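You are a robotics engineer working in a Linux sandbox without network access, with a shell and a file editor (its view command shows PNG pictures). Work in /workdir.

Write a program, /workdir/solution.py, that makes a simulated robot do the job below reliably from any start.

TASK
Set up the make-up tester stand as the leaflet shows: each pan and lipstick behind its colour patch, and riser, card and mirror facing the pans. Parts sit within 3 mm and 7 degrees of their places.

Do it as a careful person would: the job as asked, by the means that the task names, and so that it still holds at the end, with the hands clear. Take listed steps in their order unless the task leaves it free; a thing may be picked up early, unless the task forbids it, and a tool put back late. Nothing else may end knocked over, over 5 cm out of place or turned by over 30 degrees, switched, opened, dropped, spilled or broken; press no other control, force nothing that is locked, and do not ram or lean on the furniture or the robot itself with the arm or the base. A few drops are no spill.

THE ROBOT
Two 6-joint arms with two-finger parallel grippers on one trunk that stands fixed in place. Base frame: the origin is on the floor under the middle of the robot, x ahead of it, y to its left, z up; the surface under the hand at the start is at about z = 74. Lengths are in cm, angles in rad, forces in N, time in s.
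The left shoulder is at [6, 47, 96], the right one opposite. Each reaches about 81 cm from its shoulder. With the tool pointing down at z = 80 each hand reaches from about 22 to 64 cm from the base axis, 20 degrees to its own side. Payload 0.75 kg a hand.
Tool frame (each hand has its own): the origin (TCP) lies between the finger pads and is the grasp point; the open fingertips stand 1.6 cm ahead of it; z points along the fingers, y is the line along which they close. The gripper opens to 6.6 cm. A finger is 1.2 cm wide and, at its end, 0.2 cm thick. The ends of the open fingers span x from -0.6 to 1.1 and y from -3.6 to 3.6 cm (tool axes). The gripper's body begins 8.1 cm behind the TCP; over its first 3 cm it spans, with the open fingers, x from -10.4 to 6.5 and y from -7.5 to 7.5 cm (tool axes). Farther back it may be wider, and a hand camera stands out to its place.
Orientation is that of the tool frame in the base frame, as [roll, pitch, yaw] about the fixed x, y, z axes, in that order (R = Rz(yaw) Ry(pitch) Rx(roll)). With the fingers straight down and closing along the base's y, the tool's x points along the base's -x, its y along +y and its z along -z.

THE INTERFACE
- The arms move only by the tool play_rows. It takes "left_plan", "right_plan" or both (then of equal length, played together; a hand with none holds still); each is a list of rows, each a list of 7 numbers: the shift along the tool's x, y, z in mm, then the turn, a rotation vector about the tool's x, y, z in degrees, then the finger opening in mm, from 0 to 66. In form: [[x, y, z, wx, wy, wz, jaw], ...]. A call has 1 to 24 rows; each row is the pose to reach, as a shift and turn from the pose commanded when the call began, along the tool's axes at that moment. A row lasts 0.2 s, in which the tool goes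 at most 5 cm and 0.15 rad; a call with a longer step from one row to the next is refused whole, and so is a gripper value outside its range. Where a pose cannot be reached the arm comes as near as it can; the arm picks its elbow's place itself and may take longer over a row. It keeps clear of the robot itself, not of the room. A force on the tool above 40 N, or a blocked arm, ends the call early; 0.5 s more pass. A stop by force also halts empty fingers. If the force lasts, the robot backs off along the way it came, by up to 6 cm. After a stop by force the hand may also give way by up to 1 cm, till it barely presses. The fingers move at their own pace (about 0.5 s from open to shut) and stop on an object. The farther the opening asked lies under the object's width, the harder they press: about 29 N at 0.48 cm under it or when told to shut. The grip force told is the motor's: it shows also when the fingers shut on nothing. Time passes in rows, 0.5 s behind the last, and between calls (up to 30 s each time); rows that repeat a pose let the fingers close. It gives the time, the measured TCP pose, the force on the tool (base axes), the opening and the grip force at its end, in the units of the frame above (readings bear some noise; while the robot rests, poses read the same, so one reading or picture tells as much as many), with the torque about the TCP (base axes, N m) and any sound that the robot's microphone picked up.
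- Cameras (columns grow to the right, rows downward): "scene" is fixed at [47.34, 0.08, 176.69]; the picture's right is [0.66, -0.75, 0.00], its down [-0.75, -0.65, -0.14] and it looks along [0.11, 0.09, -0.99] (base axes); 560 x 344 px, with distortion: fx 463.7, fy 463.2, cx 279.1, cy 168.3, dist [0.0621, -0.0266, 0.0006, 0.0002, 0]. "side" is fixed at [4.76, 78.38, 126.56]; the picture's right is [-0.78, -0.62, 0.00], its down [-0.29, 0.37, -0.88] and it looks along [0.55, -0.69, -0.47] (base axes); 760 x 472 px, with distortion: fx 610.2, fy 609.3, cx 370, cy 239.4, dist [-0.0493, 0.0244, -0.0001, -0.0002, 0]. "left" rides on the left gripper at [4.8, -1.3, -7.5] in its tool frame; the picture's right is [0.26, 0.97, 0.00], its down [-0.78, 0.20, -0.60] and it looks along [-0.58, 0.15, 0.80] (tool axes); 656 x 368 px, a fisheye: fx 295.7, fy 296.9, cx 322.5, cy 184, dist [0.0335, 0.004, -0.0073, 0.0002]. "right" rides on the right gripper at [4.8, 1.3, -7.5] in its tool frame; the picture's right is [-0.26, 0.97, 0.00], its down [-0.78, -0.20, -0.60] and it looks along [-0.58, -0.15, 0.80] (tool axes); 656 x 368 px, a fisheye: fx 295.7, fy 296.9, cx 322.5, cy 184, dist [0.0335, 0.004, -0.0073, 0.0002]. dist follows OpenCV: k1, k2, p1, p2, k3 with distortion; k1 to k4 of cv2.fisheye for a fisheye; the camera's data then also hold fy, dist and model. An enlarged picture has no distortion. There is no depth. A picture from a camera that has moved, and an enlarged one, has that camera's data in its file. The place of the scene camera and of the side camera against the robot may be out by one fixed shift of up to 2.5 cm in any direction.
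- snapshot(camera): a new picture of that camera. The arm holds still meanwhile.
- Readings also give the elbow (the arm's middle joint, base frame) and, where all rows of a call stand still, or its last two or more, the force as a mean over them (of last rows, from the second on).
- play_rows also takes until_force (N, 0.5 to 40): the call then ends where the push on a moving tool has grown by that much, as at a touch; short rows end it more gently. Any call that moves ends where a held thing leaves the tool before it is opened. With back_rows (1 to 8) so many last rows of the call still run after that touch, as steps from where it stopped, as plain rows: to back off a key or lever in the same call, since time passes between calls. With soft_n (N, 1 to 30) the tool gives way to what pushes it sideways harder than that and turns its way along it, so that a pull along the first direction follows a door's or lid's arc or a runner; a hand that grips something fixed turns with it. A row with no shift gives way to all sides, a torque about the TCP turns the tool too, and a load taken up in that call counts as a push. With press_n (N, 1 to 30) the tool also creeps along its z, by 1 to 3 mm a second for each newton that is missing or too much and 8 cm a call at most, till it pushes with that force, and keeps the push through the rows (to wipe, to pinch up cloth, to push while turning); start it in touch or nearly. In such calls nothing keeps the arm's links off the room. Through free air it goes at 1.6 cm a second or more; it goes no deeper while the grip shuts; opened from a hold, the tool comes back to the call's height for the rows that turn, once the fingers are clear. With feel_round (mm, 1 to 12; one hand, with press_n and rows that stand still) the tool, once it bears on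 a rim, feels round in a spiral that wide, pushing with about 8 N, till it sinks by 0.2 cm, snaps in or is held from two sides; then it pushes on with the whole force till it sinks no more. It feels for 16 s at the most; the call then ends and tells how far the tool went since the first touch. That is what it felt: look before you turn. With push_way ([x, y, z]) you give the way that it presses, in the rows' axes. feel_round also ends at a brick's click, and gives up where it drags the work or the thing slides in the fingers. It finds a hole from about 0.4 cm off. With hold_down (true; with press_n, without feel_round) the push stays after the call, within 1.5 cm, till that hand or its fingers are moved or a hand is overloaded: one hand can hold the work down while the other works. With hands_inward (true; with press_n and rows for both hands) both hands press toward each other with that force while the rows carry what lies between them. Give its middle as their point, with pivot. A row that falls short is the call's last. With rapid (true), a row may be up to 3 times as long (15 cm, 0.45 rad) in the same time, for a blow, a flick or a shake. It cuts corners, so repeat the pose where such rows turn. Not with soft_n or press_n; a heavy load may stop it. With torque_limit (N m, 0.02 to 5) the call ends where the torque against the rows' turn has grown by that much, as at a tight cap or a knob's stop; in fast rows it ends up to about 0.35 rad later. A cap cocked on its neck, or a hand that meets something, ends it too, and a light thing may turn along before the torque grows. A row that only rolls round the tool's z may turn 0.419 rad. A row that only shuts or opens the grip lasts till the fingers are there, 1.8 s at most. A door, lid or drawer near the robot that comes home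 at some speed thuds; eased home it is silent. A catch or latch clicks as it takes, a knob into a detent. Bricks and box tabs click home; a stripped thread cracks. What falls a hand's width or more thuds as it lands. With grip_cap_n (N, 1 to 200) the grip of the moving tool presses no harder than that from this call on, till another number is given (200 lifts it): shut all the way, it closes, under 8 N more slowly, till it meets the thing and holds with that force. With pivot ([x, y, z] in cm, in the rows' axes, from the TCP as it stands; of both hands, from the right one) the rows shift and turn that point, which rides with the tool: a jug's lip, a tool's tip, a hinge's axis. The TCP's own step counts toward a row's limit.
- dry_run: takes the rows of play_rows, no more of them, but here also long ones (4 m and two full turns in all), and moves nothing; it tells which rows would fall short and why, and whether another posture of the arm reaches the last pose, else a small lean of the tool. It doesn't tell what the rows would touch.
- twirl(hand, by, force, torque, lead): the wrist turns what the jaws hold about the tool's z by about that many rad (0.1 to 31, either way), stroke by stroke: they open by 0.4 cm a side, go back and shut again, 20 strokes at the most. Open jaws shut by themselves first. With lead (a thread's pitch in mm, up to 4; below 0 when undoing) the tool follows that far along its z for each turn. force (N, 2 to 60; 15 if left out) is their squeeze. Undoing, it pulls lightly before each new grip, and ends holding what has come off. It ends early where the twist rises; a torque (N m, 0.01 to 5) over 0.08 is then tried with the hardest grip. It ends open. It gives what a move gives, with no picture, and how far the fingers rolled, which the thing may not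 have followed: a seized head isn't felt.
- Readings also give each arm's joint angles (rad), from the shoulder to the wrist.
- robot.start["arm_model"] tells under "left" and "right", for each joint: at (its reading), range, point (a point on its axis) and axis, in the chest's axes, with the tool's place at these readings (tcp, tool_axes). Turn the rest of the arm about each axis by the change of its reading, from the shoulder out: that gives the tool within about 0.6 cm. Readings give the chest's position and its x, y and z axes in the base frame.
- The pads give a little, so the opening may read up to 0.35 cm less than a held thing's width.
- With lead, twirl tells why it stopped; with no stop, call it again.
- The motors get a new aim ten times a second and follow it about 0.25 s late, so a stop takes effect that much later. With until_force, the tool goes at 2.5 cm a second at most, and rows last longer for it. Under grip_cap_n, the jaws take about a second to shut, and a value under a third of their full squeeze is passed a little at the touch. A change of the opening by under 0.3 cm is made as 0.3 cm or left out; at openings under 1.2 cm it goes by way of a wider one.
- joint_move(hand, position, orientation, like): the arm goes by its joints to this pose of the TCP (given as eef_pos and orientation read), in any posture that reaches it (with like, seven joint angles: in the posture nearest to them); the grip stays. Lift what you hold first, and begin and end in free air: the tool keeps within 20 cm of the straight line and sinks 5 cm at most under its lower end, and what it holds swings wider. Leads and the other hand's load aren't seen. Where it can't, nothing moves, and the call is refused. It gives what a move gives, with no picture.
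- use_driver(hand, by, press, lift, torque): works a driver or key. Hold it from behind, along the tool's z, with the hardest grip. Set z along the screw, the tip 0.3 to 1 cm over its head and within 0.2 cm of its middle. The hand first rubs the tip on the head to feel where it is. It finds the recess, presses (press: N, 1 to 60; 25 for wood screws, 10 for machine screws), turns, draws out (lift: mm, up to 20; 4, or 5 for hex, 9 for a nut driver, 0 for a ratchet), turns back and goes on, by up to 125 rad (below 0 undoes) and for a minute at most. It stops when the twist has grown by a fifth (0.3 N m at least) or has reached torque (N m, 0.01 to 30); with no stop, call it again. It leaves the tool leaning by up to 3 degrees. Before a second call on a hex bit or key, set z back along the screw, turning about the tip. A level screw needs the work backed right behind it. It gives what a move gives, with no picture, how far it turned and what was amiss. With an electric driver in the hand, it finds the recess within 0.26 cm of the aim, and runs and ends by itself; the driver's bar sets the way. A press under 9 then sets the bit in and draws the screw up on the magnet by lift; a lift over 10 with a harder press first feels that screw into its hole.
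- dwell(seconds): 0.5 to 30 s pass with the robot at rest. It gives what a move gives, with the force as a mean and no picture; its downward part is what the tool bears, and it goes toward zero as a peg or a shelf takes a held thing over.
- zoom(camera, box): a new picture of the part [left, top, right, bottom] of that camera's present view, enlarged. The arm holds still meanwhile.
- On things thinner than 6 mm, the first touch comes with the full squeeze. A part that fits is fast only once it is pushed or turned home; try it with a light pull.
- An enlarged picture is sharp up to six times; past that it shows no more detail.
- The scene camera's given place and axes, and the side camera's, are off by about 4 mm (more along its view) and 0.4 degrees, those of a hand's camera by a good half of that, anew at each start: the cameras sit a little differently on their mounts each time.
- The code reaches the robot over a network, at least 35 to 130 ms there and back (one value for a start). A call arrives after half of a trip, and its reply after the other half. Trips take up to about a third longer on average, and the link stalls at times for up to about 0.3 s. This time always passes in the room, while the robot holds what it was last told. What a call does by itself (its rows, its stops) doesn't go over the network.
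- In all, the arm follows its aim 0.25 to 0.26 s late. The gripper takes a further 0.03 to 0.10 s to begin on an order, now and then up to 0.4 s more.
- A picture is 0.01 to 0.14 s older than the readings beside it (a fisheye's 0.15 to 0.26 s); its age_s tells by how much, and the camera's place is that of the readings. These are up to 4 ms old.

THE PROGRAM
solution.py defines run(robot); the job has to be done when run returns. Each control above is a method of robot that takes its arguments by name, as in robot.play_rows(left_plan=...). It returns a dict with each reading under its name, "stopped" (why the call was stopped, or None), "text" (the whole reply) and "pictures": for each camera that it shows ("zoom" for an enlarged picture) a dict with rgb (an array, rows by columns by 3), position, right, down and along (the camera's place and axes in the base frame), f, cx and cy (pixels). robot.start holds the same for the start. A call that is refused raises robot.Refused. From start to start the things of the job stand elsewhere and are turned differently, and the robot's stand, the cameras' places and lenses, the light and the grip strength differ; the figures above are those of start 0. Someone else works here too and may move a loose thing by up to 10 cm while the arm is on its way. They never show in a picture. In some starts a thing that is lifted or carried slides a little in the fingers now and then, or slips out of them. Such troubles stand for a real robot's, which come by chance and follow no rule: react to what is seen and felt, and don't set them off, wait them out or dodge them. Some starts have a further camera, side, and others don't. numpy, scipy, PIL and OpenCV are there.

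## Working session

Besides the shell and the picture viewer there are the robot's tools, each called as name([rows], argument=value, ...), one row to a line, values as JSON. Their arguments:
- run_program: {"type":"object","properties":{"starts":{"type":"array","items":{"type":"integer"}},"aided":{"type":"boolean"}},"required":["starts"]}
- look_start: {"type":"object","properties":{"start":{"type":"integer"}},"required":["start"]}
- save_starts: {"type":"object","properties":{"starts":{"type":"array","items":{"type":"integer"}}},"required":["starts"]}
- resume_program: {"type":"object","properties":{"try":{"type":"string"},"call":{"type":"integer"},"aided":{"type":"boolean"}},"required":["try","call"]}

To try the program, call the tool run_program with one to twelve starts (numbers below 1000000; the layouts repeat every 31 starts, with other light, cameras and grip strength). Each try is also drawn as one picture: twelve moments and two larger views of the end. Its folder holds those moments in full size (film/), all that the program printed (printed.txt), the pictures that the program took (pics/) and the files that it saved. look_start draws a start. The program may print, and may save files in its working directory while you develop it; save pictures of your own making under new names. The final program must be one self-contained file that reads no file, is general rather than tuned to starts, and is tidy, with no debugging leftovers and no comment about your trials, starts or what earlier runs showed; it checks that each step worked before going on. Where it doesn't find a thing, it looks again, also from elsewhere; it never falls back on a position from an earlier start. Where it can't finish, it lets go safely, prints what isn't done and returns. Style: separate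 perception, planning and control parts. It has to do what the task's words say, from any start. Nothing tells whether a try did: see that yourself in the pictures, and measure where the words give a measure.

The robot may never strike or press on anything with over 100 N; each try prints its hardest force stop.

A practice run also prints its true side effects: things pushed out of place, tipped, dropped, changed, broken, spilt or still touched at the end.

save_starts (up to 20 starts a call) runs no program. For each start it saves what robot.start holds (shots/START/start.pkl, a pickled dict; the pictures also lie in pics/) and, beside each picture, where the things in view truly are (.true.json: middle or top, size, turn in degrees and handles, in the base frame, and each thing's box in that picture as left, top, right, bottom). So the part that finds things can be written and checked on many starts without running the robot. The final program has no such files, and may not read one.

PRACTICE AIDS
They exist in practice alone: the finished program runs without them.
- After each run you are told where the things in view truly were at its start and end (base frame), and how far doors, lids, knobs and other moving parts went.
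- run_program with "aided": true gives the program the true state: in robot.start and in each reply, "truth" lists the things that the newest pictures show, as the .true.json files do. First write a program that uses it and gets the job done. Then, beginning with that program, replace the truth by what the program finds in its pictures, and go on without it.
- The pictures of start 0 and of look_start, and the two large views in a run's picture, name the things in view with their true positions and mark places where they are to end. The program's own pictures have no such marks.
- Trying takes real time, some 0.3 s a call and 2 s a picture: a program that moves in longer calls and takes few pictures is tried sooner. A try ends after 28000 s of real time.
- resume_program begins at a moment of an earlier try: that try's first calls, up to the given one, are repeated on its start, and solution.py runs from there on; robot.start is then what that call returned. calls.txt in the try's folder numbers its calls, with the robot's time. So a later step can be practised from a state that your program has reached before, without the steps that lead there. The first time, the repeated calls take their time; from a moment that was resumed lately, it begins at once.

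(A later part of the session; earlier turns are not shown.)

```bash
cd /workdir && cat src/p35_survey.py src/p38_look.py
```

```text
WORK_AREA = np.array([(x, y, z) for x in (24, 84) for y in (-36, 60) for z in (TABLE_Z, TABLE_Z + 8)])
PERCHES = (0.8, 1.7, 2.7, 4.2)  # heights over the table at which a dropped part may come to rest on the base


def ring_round(footprint, count=32):
    """Points a little way round a footprint, level with its lowest one, and the outward direction at each."""
    rim = ConvexHull(np.vstack([footprint[:, :2] + step for step in circle(0.7, 8)]))
    rim = rim.points[np.r_[rim.vertices, rim.vertices[0]]]
    along = np.r_[0, np.cumsum(length(np.diff(rim, axis=0)))]
    ring = np.column_stack([np.interp(np.linspace(0, along[-1], count + 1), along, column) for column in rim.T])
    ring = np.insert(ring, 2, footprint[:, 2].min(), axis=1)
    return (ring[1:] + ring[:-1]) / 2, np.cross(unit(np.diff(ring, axis=0)), (0, 0, 1))


def promise(view, shape, pose, ring, others):
    """How well the picture has a shape's colours, and table at the points ring, where nothing hides them."""
    (shown, fill), eye = filling(view, shape, pose, others), view.pose[:3, 3]
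    free = view.shows(view.pixels(ring)) & (cast(eye, unit(ring - eye), [(shape, pose), *others])[0] > length(ring - eye))
    return (shown > 0.25) * fill * (view.has(ring[free], COLOUR_INDEX['table']).sum() + 0.7) / (free.sum() + 1)


def guesses(view, shape, rest, yaws, others):
    """The poses on the table, in the attitude rest, at which the picture best shows the shape's colours with table around."""
    rest = shifted(*-carry(rest, shape.solids[0].points.mean(0))[:2]) @ rest
    footprint, fillers, eye = carry(rest, shape.solids[0].points), carry(rest, shape.fillers[:40]), view.pose[:3, 3]
    size, (ring, outward) = length(footprint[:, :2]).max(), ring_round(footprint)
    frames = [turned('z', yaw) for yaw in yaws]
    sides = np.column_stack([circle(0.7, 8), np.full(8, 0.7)])
    colours = np.array([cast(80 * side, unit(fillers - 80 * side), [(shape, rest)])[1] for side in sides])
    commonest = np.array([[np.bincount(row).argmax()] for row in colours])

    step = 0.5 if size < 3 else 1.0
    grid = np.mgrid[WORK_AREA[0, 0]:WORK_AREA[-1, 0]:step, WORK_AREA[0, 1]:WORK_AREA[-1, 1]:step].reshape(2, -1).T
    places = np.column_stack([grid, np.full(len(grid), TABLE_Z)])
    places = places[view.resolves(places, size)]
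    chief = np.flatnonzero(np.bincount(colours.ravel()) > 0.1 * colours.size)
    likely = np.zeros(len(places), bool)
    for height in np.percentile(fillers[:, 2], (40,) if size < 3 else (15, 50, 90)):
        points = places + (0, 0, height)
        coloured = np.flatnonzero(np.max([view.has(points, colour) for colour in chief], axis=0) > 0.4)
        likely[coloured] |= cast(eye, unit(points[coloured] - eye), others)[0] > length(points[coloured] - eye)
    places, scores, poses = places[likely], [], []
    edges = np.random.default_rng(0).choice(np.flatnonzero(shape.outer < 0), 100)
    first, second = (normals[edges] @ rest[:3, :3].T for normals in (shape.first, shape.second))
    halo = carry(rest, shape.edge_points[edges]) + 0.5 * (first + second)
    for frame in frames:
        toward = unit(eye - places) @ frame[:3, :3]
        side = np.argmax(toward @ sides.T, axis=1)
        facing, rim = toward @ outward.T > -0.1, (toward @ first.T) * (toward @ second.T) < 0
        bare = view.has(places[:, None] + carry(frame, ring), COLOUR_INDEX['table'])
        spill = view.has(places[:, None] + carry(frame, halo), commonest[side])
        scores.append(view.has(places[:, None] + carry(frame, fillers), colours[side]).mean(1) ** 2
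                      * (0.3 + (bare * facing).sum(1) / facing.sum(1)) * (1 - (spill * rim).sum(1) / (rim.sum(1) + 1)) ** 2)
    scores = np.array(scores)
    while len(poses) < 8 + size ** 2 and scores.max(initial=0) > 0.04:
        turn, place = np.unravel_index(np.argmax(scores), scores.shape)
        frame = shifted(*places[place]) @ frames[turn]
        poses.append((scores[turn, place] * promise(view, shape, frame @ rest, carry(frame, ring), others) ** 2, frame @ rest))
        alike = np.abs(wrapped(yaws - yaws[turn])) < (95 if size < 3 else 25)
        scores[np.ix_(alike, length(places - places[place]) < 1.2 + 0.08 * size)] = 0
    poses.sort(key=lambda entry: -entry[0])
    return [pose for score, pose in poses[:int(5 + size ** 2 / 20)] if score > 0.0005]


def stands_free(view, fit, others):
    """Whether the picture shows the bare table round the foot of a fitted shape."""
    outline = visible_outline(view, fit.shape, fit.pose, others)
    points = carry(fit.pose, outline.points + 0.6 * outline.outward)
    low = (points[:, 2] < TABLE_Z + 3.2) & (outline.outer == COLOUR_INDEX['table'])
    return view.has(points[low], COLOUR_INDEX['table']).sum() > 0.6 * low.sum()


def merit(fit):
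    return fit.fill * (fit.share - 0.35) * fit.seen ** 0.3


def mix_ups(shape, period):
    """Steps to the poses that a fit is apt to confuse: slid along or reversed for a long shape, turned a little for a square one."""
    if shape.radius > 7:
        return [shifted(x=slide * shape.radius) @ turned('z', yaw) for slide in np.linspace(-0.45, 0.45, 7) for yaw in (0, 180)]
    return [turned('z', yaw) for yaw in (30, 60) if period == 90]


def search(view, scene, thing, riders=(), camera_spread=None):
    """The best fit of a thing, with all that sits in it, anywhere on the table that the view shows; or None.

    With camera_spread the view's pose is refined along with it.
    """
    def tried(pose):
        fit, view.pose = Fit(shape, pose, level_spread(pose, 1.5, 15)), start
        fit_shapes([view], [fit], [TABLE, *bodies], riders, camera_spread, searches)
        return fit, view.pose

    def refined(fit, camera):
        """Once more from there, with play for all that sits in the thing."""
        view.pose, fits = camera, {thing: Fit(thing.shape, fit.pose, fit.spread)}
        for one in scene.load(thing):
            fits[one] = Fit(one.shape, fits[one.parent].pose @ one.offset, one.spread, fits[one.parent])
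        fit_shapes([view], list(fits.values()), [TABLE, *bodies], riders, camera_spread, searches[-4:])
        whole = not any(one.gone for one in fits.values())
        return replace(pooled(list(fits.values())), shape=shape) if whole else fit, view.pose

    def by_merit(entries):
        return sorted(entries, key=lambda entry: -merit(entry[0]))

    shape, bodies, start = scene.assembly(thing), scene.bodies([thing, *scene.load(thing)]), view.pose
    hiding, small = [*bodies, *((rider, start @ pose) for rider, pose in riders)], shape.radius < SMALL
    searches = (12, 7, 4, 3) if small else FAR
    found = [] if thing.pose is None else [refined(*tried(thing.pose))]
    if not (found and found[0][0].share > 0.7):
        found = by_merit([*found, *(tried(pose) for rest in thing.rests for pose in guesses(view, shape, *rest, hiding))])
    if found and 0.3 < found[0][0].share < 0.8:
        found = by_merit([*found, *(tried(found[0][0].pose @ step) for step in mix_ups(shape, thing.period))])
    if not small:
        found[:2] = [refined(*entry) if entry[0].share > 0.25 else entry for entry in found[:2]]
    rivals = [body for body in bodies if small or body[0].radius > SMALL]
    for fit, view.pose in by_merit(found):
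        if fit.convincing and fit.in_view and (thing is scene.base or stands_free(view, fit, [TABLE, *hiding])
                                               and not any(clash(shape, fit.pose, *body) for body in rivals)):
            return fit
    view.pose = start
    return None


def search_seats(view, scene, thing, riders):
    """Notes a lost thing if the view shows it at one of its seats."""
    for seat in thing.seats:
        if thing.strayed and seat.host.pose is not None:
            fit = Fit(thing.shape, seat.pose, spread(0.3, 0.3, 0.3, 3, 3, 3))
            fit_shapes([view], [fit], [TABLE, *scene.bodies([thing])], riders, searches=NEAR)
            if fit.convincing and fit.in_view:
                thing.put(fit.pose, seat.host)


def search_perches(view, scene, part, riders):
    """Notes a dropped part if the view shows it lying on other things, and not just as well on the table."""
    plain, bodies, fits = search(view, scene, part, riders), scene.bodies(), []
    if plain and plain.share > 0.8:
        return
    hiding = [*bodies, *((rider, view.pose @ pose) for rider, pose in riders)]
    novel = unexplained(view, [TABLE, *hiding])
    for (rest, yaws), height in itertools.product(part.rests, PERCHES):
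        for pose in guesses(novel, part.shape, shifted(z=height) @ rest, yaws, hiding)[:3]:
            fits.append(Fit(part.shape, pose, askew_spread(part.shape, 0.6, 12)))
            fit_shapes([view], fits[-1:], [TABLE, *bodies], riders, searches=FAR)
    for fit in sorted(fits, key=merit, reverse=True):
        gap = min(gap_between(part.shape, fit.pose, *body) for body in bodies)
        if fit.convincing and fit.in_view and abs(gap) < 0.7 and not (plain and fit.share < plain.share + 0.1):
            scene.settle(part, fit.pose, perched=True)
            return


def search_all(view, scene, riders=()):
    """Notes every missing thing that the view shows: the larger first, and among equals the most convincing."""
    for thing in scene.missing:
        search_seats(view, scene, thing, riders)
        if thing.pose is None and thing.dropped and not thing.sought:
            search_perches(view, scene, thing, riders)
    for size in sorted({round(thing.shape.radius) for thing in scene.missing}, reverse=True):
        fits = {thing: fit for thing in scene.missing
                if round(thing.shape.radius) == size and (fit := search(view, scene, thing, riders))}
        for thing in sorted(fits, key=lambda thing: -merit(fits[thing])):
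            clashes = any(clash(thing.shape, fits[thing].pose, *body) for body in scene.bodies())
            fit = search(view, scene, thing, riders) if clashes else fits[thing]
            if fit:
                scene.settle(thing, fit.pose)


def mount_from_fingers(picture, told_tool, opening):
    """The pose of a hand's camera in the axes of its fingers, from their outline in its picture."""
    view = View(picture)
    view.pose = inverse(told_tool) @ view.pose
    fit_shapes([view], [Fit(finger_shape(opening), np.eye(4))], camera_spread=spread(0.2, 0.2, 0.3, 0.2, 0.2, 0.2),
               searches=(16, 10, 6, 3, 3))
    return view.pose


def riders_of(arm):
    """The arm's hand and load in the axes of its camera."""
    to_camera = inverse(arm.pose @ arm.mount)
    return [(shape, to_camera @ pose) for shape, pose in arm.bodies()]


def camera_play(arm):
    return moved_spread(arm.calibration.spread(), inverse(arm.mount))


def in_sight(view, thing):
    points = carry(inverse(view.pose) @ thing.pose, thing.shape.fillers)
    return (view.shows(view.lens(points)) & (points[:, 2] > 1)).any()


def anchor(view, arm, scene):
    """Finds the base in the arm's view and calibrates the arm on it; if the arm is calibrated, the base may have been moved."""
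    base = scene.base
    fit = search(view, scene, base, riders_of(arm), camera_play(arm))
    if fit is None:
        return False
    if base.pose is None or arm.anchored and length(six_of(inverse(base.pose) @ fit.pose) * (1, 1, 1, 20, 20, 20)) > 3.5:
        scene.settle(base, fit.pose)
    elif arm.anchored:
        arm.calibration.distrust()
    elif abs(wrapped(yaw_of(fit.pose) - yaw_of(base.pose))) > 90:
        base.put(base.pose @ turned('z', 180))
    arm.anchored = True
    arm.calibration.learn_pose(base.pose @ inverse(fit.pose) @ view.pose @ inverse(arm.mount))
    view.pose = arm.pose @ arm.mount
    return True


def locked(fits, scene):
    """Whether the base, with all that sits in it, shows where the fits have it."""
    return scene.base in fits and pooled([fit for thing, fit in fits.items() if thing.root is scene.base]).share > 0.48


def adrift(fits, scene):
    """Whether much of the base should show, and does not."""
    return scene.base in fits and fits[scene.base].seen > 150 and not locked(fits, scene)


def align(view, arm, scene, others=(), searches=NEAR):
    """Brings the arm's calibration and all standing things in its view up to date; gives the fit of each."""
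    def fitted(widths, latitude):
        view.pose, fits = arm.pose @ arm.mount, {}
        for thing in scene.standing():
            if any(in_sight(view, one) for one in (thing, *scene.load(thing))):
                fits[thing] = Fit(thing.shape, thing.expected, thing.spread, fits.get(thing.parent))
        steps, covariance = fit_shapes([view], list(fits.values()), [TABLE, *others], riders_of(arm), latitude * camera_play(arm), widths)
        return fits, view.pose, latitude * steps, latitude ** 2 * covariance

    result = fitted(searches, 1)
    if adrift(result[0], scene) and locked((wider := fitted(FARTHEST, 2))[0], scene):
        result = wider
    fits, found, steps, covariance = result
    if any(fit.good for fit in fits.values()) and not adrift(fits, scene):
        arm.calibration.learn(steps, covariance, found @ inverse(arm.mount))
    view.pose = arm.pose @ arm.mount
    for thing, fit in fits.items():
        if thing is not scene.base and any(fits[one].good for one in (thing, *scene.load(thing)) if one in fits):
            pose = (thing.parent.pose @ inverse(fit.carrier.pose) if thing.parent else view.pose @ inverse(found)) @ fit.pose
            thing.put(pose if thing.parent or thing.perched else levelled(pose, fit.pose), thing.parent)
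            thing.doubt = min(thing.doubt, 0.3)
    return fits


def review(view, scene, fits, riders):
    """Gives up the loose things that the view does not bear out, and seeks anew those whose load it does not show."""
    for thing, fit in fits.items():
        if thing in scene.standing() and thing.parent is None and thing is not scene.base \
                and view.resolves(fit.pose[:3, 3], thing.shape.radius):
            load = [fits[one] for one in scene.load(thing) if one in fits]
            whole = pooled([fit, *load])
            if fit.in_view and (fit.convincing or whole.convincing):
                thing.credit += thing.credit < 3
            elif fit.in_view and max(fit.share, whole.share) < (0.45 if thing.credit else 0.7):
                thing.credit -= 1
            if thing.credit < 0 or fit.in_view and fit.gone and not whole.good:
                thing.lose()
            elif load and pooled(load).in_view and pooled(load).gone and (again := search(view, scene, thing, riders)):
                scene.settle(thing, again.pose)


def check_fronts(view, scene, things, others):
    """Gathers evidence on which way the things face that look alike from both sides but for their print.

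    Of a riser that has toppled, it matters instead which way its holes face.
    """
    for thing in things:
        if thing.shape.marks and thing in scene.standing() and not thing.done:
            match, axis = (hole_match, 'y') if thing is scene.riser and lean_of(thing.pose) > 45 else (print_match, 'z')
            around, flip = [*scene.bodies([thing]), *others], turned_about(thing.shape.middle, axis, 180)
            thing.front_evidence += match(view, thing.shape, thing.pose, around) - match(view, thing.shape, thing.pose @ flip, around)
            if thing.front_evidence < -0.2:
                thing.offset, thing.front_evidence = thing.offset @ flip, -thing.front_evidence


def fit_part(views, part, play, others, enough=0.42):
    """Finds a part that may be off by play, given in its own axes, in views whose poses are known.

    Where not enough of its outline shows there, it is sought farther off.
    """
    def tried(columns):
        for start in (0, *np.kron(np.eye(columns.shape[1]), [[3.5], [-3.5]])):
            fit = Fit(part.shape, part.pose, columns)
            fit_shapes(views, [fit], [TABLE, *others], searches=searches, start=start)
            yield fit
            if fit.share > max(enough, 0.85 - 0.5 * fit.fill):
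                return

    searches = (22, 12, 6, 3, 3) if part.shape.radius < 8 else (40, 22, 12, 6, 3, 3)
    fits = list(tried(play))
    if max(fit.share for fit in fits) < 0.42:
        fits += [fit for fit in tried(3 * play) if fit.convincing]
    fit = max(fits, key=lambda one: merit(one) + 0.1 * (one is fits[0]))
    if fit.good:
        part.put(fit.pose, part.parent)
    return fit


def check_seat(views, scene, part, others):
    """Judges from these views whether a part that was let go at its place sits there; if not, it counts as not done."""
    if not (part.done and views):
        return
    part.doubt, others = 0.1, [*scene.bodies([part]), *others]
    seated = Fit(part.shape, part.expected, part.spread)
    fit_shapes(views, [seated], [TABLE, *others], searches=(6, 4, 3))
    part.put(seated.pose, part.parent)
    free = fit_part(views, part, spread(0.15, 0.15, 0.2, 3, 3, 3 * (part.period > 45)), others)
    miss = inverse(part.seated.pose) @ free.pose
    print('   left', part.name, miss[:3, 3].round(2), np.degrees(vector_of(miss)).round(1), f'{free.share:.2f} {free.fill:.2f} / {seated.share:.2f} {seated.fill:.2f}')  # dev
    astray = length(miss[:2, 3]) > 0.45 or miss[2, 3] > 0.35 or length(vector_of(miss)) > math.radians(9)
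    if seated.gone and seated.fill < 0.18 and seated.in_view and not free.good:
        part.lose()
    elif astray and free.convincing and (free.share > seated.share + 0.15 or seated.share > 0.75):
        part.seated = None
    elif astray:
        part.put(seated.pose, part.parent)


def play_in_fingers(part):
    """How far a held part may have slid since it was last seen, in its own axes."""
    return moved_spread(spread(0.2, 0.04, 0.2, 0.7, 3, 0.7), inverse(part.offset) @ shifted(*FINGERTIP))
```

```bash
cd /workdir && cat src/p70_job.py
```

```text
# ---------------------------------------------------------------------------
# The job
# ---------------------------------------------------------------------------

# Places on the table to look at, each with the slant of the look.
LOOKOUTS = [(51, 36, 35), (48, -8, 36), (58, -14, 40), (40, 14, 40), (56, -22, 42), (42, 36, 35), (40, -6, 35),
            (60, 38, 35), (62, -4, 30), (50, -18, 20), (48, 44, 20), (52, 2, 20), (36, 28, 20), (64, -22, 25)]
ABOVE_MOUTH, ENTERED = 0.35, 0.29
ATTEMPTS, ROUNDS = 10, 3


class Job:
    def __init__(self, robot):
        self.robot, self.scene = robot, Scene()
        self.arms = [Arm(robot, name) for name in ('left', 'right')]

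    @property
    def middle(self):
        """The base's place or, till that is known, the middle of the work area."""
        return (*WORK_AREA.mean(0)[:2], TABLE_Z) if self.scene.base.pose is None else self.scene.base.place

    def other(self, arm):
        return self.arms[arm is self.arms[0]]

    def nearest(self, part):
        return sorted(self.arms, key=lambda arm: length(part.place - arm.chain.shoulder))

    def obstacles(self, arm):
        return Obstacles(room_bodies(self.scene) + self.other(arm).bodies())

    def travel(self, arm, tool):
        goal = np.clip(arm.calibration.solve(tool), *arm.chain.limits.T)
        arm.sweep(route(arm, goal, self.obstacles(arm)))

    def park(self, arm, facing=None):
        """Takes the arm aside, to where its camera can watch the base, or the face of a card at the pose facing."""
        tool = None if facing is None else fronting(arm, facing, self.obstacles(arm))
        if tool is None:
            tool = watching(arm, (31, -40 * arm.chain.side, 108), np.add(self.middle, (0, 0, 4)))
        if length(six_of(inverse(arm.pose) @ tool) * (1, 1, 1, 40, 40, 40)) > 4:
            self.travel(arm, tool)
        if facing is not None:
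            arm.clear_view()

    def visit(self, arm, place, distance, slant):
        """Takes the arm to where its camera looks down at a place on the table, with the other arm out of the way."""
        self.park(self.other(arm))
        self.travel(arm, viewing(arm, (*place[:2], TABLE_Z), distance, slant))
        arm.clear_view()

    def take_in(self, view, arm, searches):
        """Brings all that is known up to date with a view; gives the fit of each thing that was expected in it."""
        fits = align(view, arm, self.scene, self.other(arm).bodies(), searches)
        review(view, self.scene, fits, riders_of(arm))
        search_all(view, self.scene, riders_of(arm))
        return fits

    def look(self, arm, points=None, searches=NEAR):
        view = arm.view(points)
        return view, self.take_in(view, arm, searches)

    def look_at(self, arm, place, slant):
        """Goes to see a place on the table from some way off."""
        self.visit(arm, place, 36, slant)
        view, fits = self.look(arm, searches=FAR)
        found = [part for part in self.scene.parts if part.root not in fits or fits[part.root].good]
        check_fronts(view, self.scene, found, [*arm.bodies(), *self.other(arm).bodies()])
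        return fits

    def look_on_base(self, arm, points=None):
        """A view that is calibrated on the base, as a list; it is empty if the base does not show."""
        known = self.scene.base.pose
        for again in (True, False):
            view, fits = self.look(arm, points, NEAR if points is None else FARTHEST)
            if locked(fits, self.scene):
                return [view]
            if again and not anchor(view if points is None else arm.view(), arm, self.scene):
                arm.calibration.distrust()
            if self.scene.base.pose is not known:
                raise Trouble('the base has been moved')
        return []

    def look_twice(self, arm, part):
        """Views of a part on or over the base: from the hand that is at it and, enlarged, from the other one."""
        around = np.array(list(itertools.product((-7, 7), (-7, 7), (-3, 12 if part is self.scene.card else 7)))) + part.place
        return self.look_on_base(arm) + self.look_on_base(self.other(arm), around)

    def look_at_load(self, arm, seat=None):
        """Finds the part in the arm's fingers; over the base, with the other hand's camera too."""
        part, over_base = arm.load, seat and seat.host and seat.host.root is self.scene.base
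        views = self.look_twice(arm, part) if over_base else [self.look(arm)[0]]
        if not views:
            self.park(arm)
            self.find_base(self.other(arm))
            raise Trouble('the base did not show')
        part.put(centred(part.pose, arm.pose, arm.grasp), arm)
        fit = fit_part(views, part, play_in_fingers(part), [*self.scene.bodies(), *arm.bodies(loaded=False)])
        if fit.share > 0.3:
            part.put(fit.pose, arm)

    def survey(self):
        """Finds the base, calibrates both arms on it and finds all other things."""
        scene = self.scene
        for arm in self.arms:
            arm.sweep([arm.chain.solve(shifted(20, -58 * arm.chain.side, 102) @ turned('y', 180))])
        plain = self.robot.start['pictures']['scene']
        box = box_around(plain, carry(inverse(camera_pose(plain)), np.clip(WORK_AREA, (36, -10, 0), (74, 44, 200))))
        view = View(self.robot.zoom(camera='scene', box=box)['pictures']['zoom'])
        play = moved_spread(spread(z=1.5, rx=0.3, ry=0.3), inverse(view.pose) @ shifted(*WORK_AREA.mean(0)))
        for thing in (scene.base, scene.leaflet):
            if fit := search(view, scene, thing, camera_spread=play if thing is scene.base else None):
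                scene.settle(thing, fit.pose)
        for arm in self.arms:
            self.find_base(arm)
        self.find_missing()

    def find_base(self, arm):
        """Goes to see the whole base, from several places if need be, and calibrates the arm on it."""
        for slant in (22, 10, 35) if arm.name == 'left' else (48, 55, 42):
            self.travel(arm, viewing(arm, self.middle, 34, slant))
            view = arm.view()
            if anchor(view, arm, self.scene):
                self.take_in(view, arm, NEAR)
                self.park(arm)
                return
        raise Trouble('the base was not found')

    def find_missing(self):
        """Looks at one place of the table after the other till all things are found, first where some were lost."""
        scene = self.scene
        near = [(*thing.place[:2], slant) for slant in (35, 20) for thing in scene.missing if thing.place is not None]
        for x, y, slant in near + LOOKOUTS:
            if all(thing.sought for thing in scene.missing):
                return
            self.look_at(self.arms[int(y < 5)], (x, y), slant)
        for thing in scene.missing:
            thing.sought = True
            for part in scene.load(thing):
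                part.lose()

    def find_front(self, part):
        """Looks at a part with a print from several places till it is clear which way it faces."""
        for slant, arm in zip((42, 42, 30, 52), self.nearest(part) * 2):
            if part.shape.marks and part.pose is not None and part.front_evidence < 0.3:
                self.look_at(arm, part.place, slant)

    def locate(self, arm, part, doubt):
        """Looks at a part that the arm is about to take."""
        holder, known = part.parent if part.parent in self.arms else None, part.pose
        loose = part if part.root is self.scene.base else part.root
        loose.doubt = max(loose.doubt, doubt)
        view, fits = self.look(arm)
        others = [*self.scene.bodies([part]), *arm.bodies()]
        if holder:
            fits[part] = fit_part([view], part, spread(doubt, doubt, doubt, 1.5, 1.5, 1.5), [*others, *holder.bodies(loaded=False)])
        elif part.parent is None and part.pose is not None and part in fits and fits[part].share < 0.7 and part.period == 90:
            fits[part] = fit_part([view], part, level_spread(part.pose, 0.15, 9), others, enough=0.7)
        if part not in fits or not fits[part].good or part.pose is None:
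            if holder is None and part.pose is not None:
                loose.lose()
                search_all(view, self.scene, riders_of(arm))
            raise Trouble(f'the {part.name} is not where it was')
        if holder is None and length(vector_of(inverse(known) @ part.pose)) > 0.25:
            raise Trouble(f'the {part.name} is not turned as it was')

    def take(self, arm, part, grasp):
        """Goes to the part and shuts the fingers on it."""
        part.failed.add((arm, grasp))
        arm.jaw = min(grasp.opening + 1, WIDEST)
        for _ in range(3):
            self.travel(arm, part.pose @ grasp.entry @ shifted(z=-STANDOFF))
            self.locate(arm, part, 0.6)
            if length((inverse(arm.pose) @ part.pose @ grasp.entry)[:2, 3]) < 0.7:
                break
        try:
            arm.jaw = grasp.opening
            arm.home_in(part.pose @ grasp.entry @ shifted(z=-1.3 - 1.2 * bool(grasp.lean)), 0.3, 2)
            self.locate(arm, part, 0.3)
            arm.home_in(part.pose @ grasp.entry, 0.13, trust=0.8)
            pose = part.pose @ grasp.tipping
            if grasp.lean:
                arm.straight(pose @ grasp.pose, 0.6, 0.8)
            arm.set_jaw(0)
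            if abs(arm.width + 0.07 - grasp.width) > 0.12 + 0.1 * grasp.width:
                raise Trouble(f'the fingers missed the {part.name}')
        except Trouble:
            arm.let_go(grasp.opening)
            raise
        part.failed.remove((arm, grasp))
        part.put(centred(pose, arm.pose, grasp), arm)
        arm.load, arm.grasp = part, grasp

    def pick(self, part, stop):
        self.park(self.other(stop.arm))
        part.offset = stop.seat.offset
        self.take(stop.arm, part, stop.grasp)
        stop.arm.straight(Seat(None, part.pose, stop.seat.depth).raised(stop.seat.depth + HOVER) @ inverse(part.offset))

    def hand_over(self, part, meeting):
        giver, taker = meeting.give.arm, meeting.take.arm
        self.park(taker)
        self.travel(giver, meeting.pose @ inverse(part.offset))
        if part is self.scene.card:
            self.park(taker, part.pose)
            self.locate(taker, part, 0.8)
        else:
            self.look_at_load(giver)
        part.offset = part.offset @ meeting.turn
        self.take(taker, part, meeting.take.grasp)
        giver.let_go(giver.grasp.width + 2, STANDOFF + 2)
        self.park(giver)

    def line_up(self, arm, part, seat):
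        """Brings the held part just over the seat, in steps from above so that the joints keep their way."""
        for _ in range(3):
            for height in (1.1, 0.7, ABOVE_MOUTH)[not seat.depth:]:
                arm.straight(seat.raised(seat.depth + height) @ inverse(part.offset))
            if not seat.depth:
                return
            self.look_at_load(arm, seat)
            miss = inverse(seat.pose) @ part.pose
            print('   miss', miss[:3, 3].round(2), np.degrees(vector_of(miss)).round(1))  # dev
            if length(miss[:2, 3]) < 0.16 and length(vector_of(miss)) < 0.035:
                return
            arm.straight(seat.raised(seat.depth + 1.5) @ inverse(part.offset))

    def press(self, arm, part, seat, poses):
        """Leads the held part through these poses; gives how far it then is beside the seat and above it."""
        arm.glide([pose @ inverse(part.offset) for pose in poses], 0.3, trust=0)
        miss = (inverse(seat.pose) @ part.pose if seat.depth else part.pose - seat.pose)[:3, 3]
        print('   sunk', (inverse(seat.pose) @ poses[-1])[:3, 3].round(2), miss.round(2))  # dev
        return miss[:2], miss[2]

    def enter(self, arm, part, seat, via):
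        """Lowers the part by way of via into the seat's mouth; where it bears on the rim, slides it about with a light touch."""
        aside, entered = np.zeros(2), seat.raised(max(seat.depth - 0.55, -0.12))
        place, height = self.press(arm, part, seat, [*via, entered])
        toward = unit(carry(inverse(seat.pose), arm.chain.shoulder)[:2])
        for wanted in ([0.05 * toward, *(circle(0.2, 5) @ [toward, toward[::-1] * (-1, 1)])] if seat.depth else ()):
            if height < seat.depth - ENTERED:
                break
            aside = aside + wanted - place
            aside = wanted + (aside - wanted) / max(length(aside - wanted) / 0.3, 1)
            place, height = self.press(arm, part, seat, [entered @ shifted(*aside)])
        return place, height

    def insert(self, part, stop):
        """Lines the held part up with its seat and lowers it there. Tells whether it went in."""
        arm, seat = stop.arm, stop.seat
        mouth, via = corner_first(stop) if part is self.scene.card else (seat, [])
        self.line_up(arm, part, mouth)
        place, height = self.enter(arm, part, mouth, [mouth.raised(seat.depth + 0.1)])
        if via and height < seat.depth - ENTERED:
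            place, height = self.enter(arm, part, seat, [pose @ shifted(y=0.6 * place[1]) for pose in via])
        if seat.depth > 0.6 and height < seat.depth - ENTERED:
            place, height = self.press(arm, part, seat, [seat.raised(-0.15) @ shifted(*0.6 * place)])
        sunk = height < np.clip(0.45 * seat.depth, 0.25, 0.5) + seat.slant / 40
        return sunk and (not (part.stand and seat.depth) or self.is_in(arm, part, seat))

    def set_down(self, part, stop):
        """Brings the held part to the seat and lets go of it there."""
        arm, seat = stop.arm, stop.seat
        self.travel(arm, seat.raised(seat.depth + HOVER) @ inverse(part.offset))
        if part is self.scene.card:
            self.park(self.other(arm), seat.pose)
        self.look_at_load(arm, seat)
        slide = part.offset @ stop.grasp.pose
        if length(vector_of(slide)) > 0.15 or length(carry(slide, FINGERTIP) - FINGERTIP) > 0.6:
            raise Trouble(f'the {part.name} has slid in the fingers')
        try:
            for _ in range(4):
                if self.insert(part, stop):
                    break
                arm.straight(shifted(z=seat.depth + 1.5 - (part.pose - seat.pose)[2, 3]) @ arm.pose)
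                self.look_at_load(arm, seat)
            else:
                part.failed.add((arm, arm.grasp))
                raise Trouble(f'the {part.name} did not go in')
        except Trouble:
            if arm.load and part.pose[2, 3] < seat.pose[2, 3] + seat.depth + HOVER:
                arm.straight(shifted(z=seat.depth + HOVER) @ arm.pose)
            raise
        upright = min(part.turns, key=lambda turn: length(vector_of(inverse(part.home.pose @ turn) @ seat.pose)))
        part.seated = part.home.turned(upright) if seat.host is part.home.host else None
        part.put(seat.pose, seat.host)
        arm.let_go(stop.opening)
        if stop.grasp.righting is not None:
            part.lose()
        if part.done:
            check_seat(self.look_twice(arm, part), self.scene, part, [*arm.bodies(), *self.other(arm).bodies()])

    def is_in(self, arm, part, seat):
        """Looks whether the held part is in its hole."""
        self.look_at_load(arm, seat)
        miss = inverse(seat.pose) @ part.pose
        print('   seen', miss[:3, 3].round(2), np.degrees(vector_of(miss)).round(1))  # dev
        return miss[2, 3] < 0.5 * seat.depth and lean_of(miss) < 5

    def inspect(self):
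        """Looks at the whole stand with both hands and checks every part on it."""
        base, views = self.scene.base, []
        for arm, slant in zip(self.arms, (25, 48)):
            self.visit(arm, base.place, 32, slant)
            views += self.look_on_base(arm, carry(base.pose, base.shape.points + (0, 0, 3)))
            self.park(arm)
        for part in self.scene.parts:
            check_seat(views, self.scene, part, [])

    def shed(self, arm):
        """Puts what the arm holds back into its stand or, failing that, down on the table."""
        part = arm.load
        with self.attempt():
            if part and (stop := return_leg(self.scene, arm)):
                self.set_down(part, stop)
        if arm.load is None:
            return
        tool = shedding(self.scene, arm)
        if tool is not None:
            self.travel(arm, shifted(z=HOVER) @ tool)
            arm.straight(tool, trust=0)
        part.lose()
        arm.let_go(arm.grasp.width + RELEASE_ROOM)

    def empty_hands(self, keep=None):
        for arm in self.arms:
            if arm.load not in (None, keep):
                self.shed(arm)

    def next_leg(self, part):
        """What to move next for the sake of a part, which may be a neighbour in its way, and the steps of that."""
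        cost, steps = plan(self.scene, part, self.arms)
        print(part.name, 'cost', round(cost, 2), steps and [(s.arm.name, round(180 - lean_of(s.grasp.pose)), s.grasp.lean, s.grasp.width) for s in steps[:2]], steps and len(steps))  # dev
        if steps:
            return part, steps
        if part.parent not in self.arms:
            neighbour, steps = clearing_leg(self.scene, part, self.arms)
            if steps:
                return neighbour, steps
            self.look_at(self.nearest(part)[0], part.place, 35)
        elif not part.failed:
            if part.stand and (steps := relay_leg(self.scene, part, self.arms)):
                return part, steps
            self.shed(part.parent)
        part.failed.clear()
        raise Trouble(f'no way was found for the {part.name}')

    def advance(self, part):
        """Takes a part to its place, or a stage nearer to it."""
        self.empty_hands(keep=part)
        self.find_missing()
        if part.parent not in self.arms and part.pose is not None:
            self.find_front(part)
        if part.pose is None or part.home.host.pose is None:
            raise Trouble(f'the {part.name} or its place was not found')
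        moved, steps = self.next_leg(part)
        if isinstance(steps[0], Stop):
            self.pick(moved, steps[0])
        for meeting in steps[2:]:
            self.hand_over(moved, meeting)
        if isinstance(steps[1], Stop):
            self.set_down(moved, steps[1])

    def install(self, part):
        """Tries several times to get a part to its place."""
        part.root.sought = False
        for _ in range(ATTEMPTS):
            if part.done or part.home.host in self.scene.parts and not part.home.host.done:
                return
            with self.attempt():
                self.advance(part)

    @contextlib.contextmanager
    def attempt(self):
        """Reports a step that does not work out, and goes on after it."""
        try:
            yield
        except (Trouble, self.robot.Refused) as trouble:
            print(f'Trouble: {trouble}.')

    def assemble(self):
        """Goes through the leaflet, and again for what is not in place after that."""
        for _ in range(ROUNDS):
            with self.attempt():
                if not all(arm.anchored for arm in self.arms):
                    self.survey()
                for part in self.scene.parts:
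                    self.install(part)
                self.empty_hands()
                self.inspect()
                if all(part.done for part in self.scene.parts):
                    return
        for arm in self.arms:
            with self.attempt():
                self.shed(arm)
                self.park(arm)


def centred(pose, tool, grasp):
    """Where a part at pose comes to lie when the fingers shut on it: their faces bring its own in line."""
    held = inverse(tool) @ pose
    meant = inverse(grasp.pose)
    point = carry(grasp.pose, FINGERTIP)
    error = vector_of(held[:3, :3] @ meant[:3, :3].T) * (0, 1, 0)
    rotation = rotation_of(error) @ meant[:3, :3]
    return tool @ rigid(rotation, carry(held, point) * (1, 0, 1) - rotation @ point)


def run(robot):
    job = Job(robot)
    job.assemble()
    undone = [part.name for part in job.scene.parts if not part.done]
    print(f"Not in place: {', '.join(undone)}." if undone else 'All parts are in place.')
```

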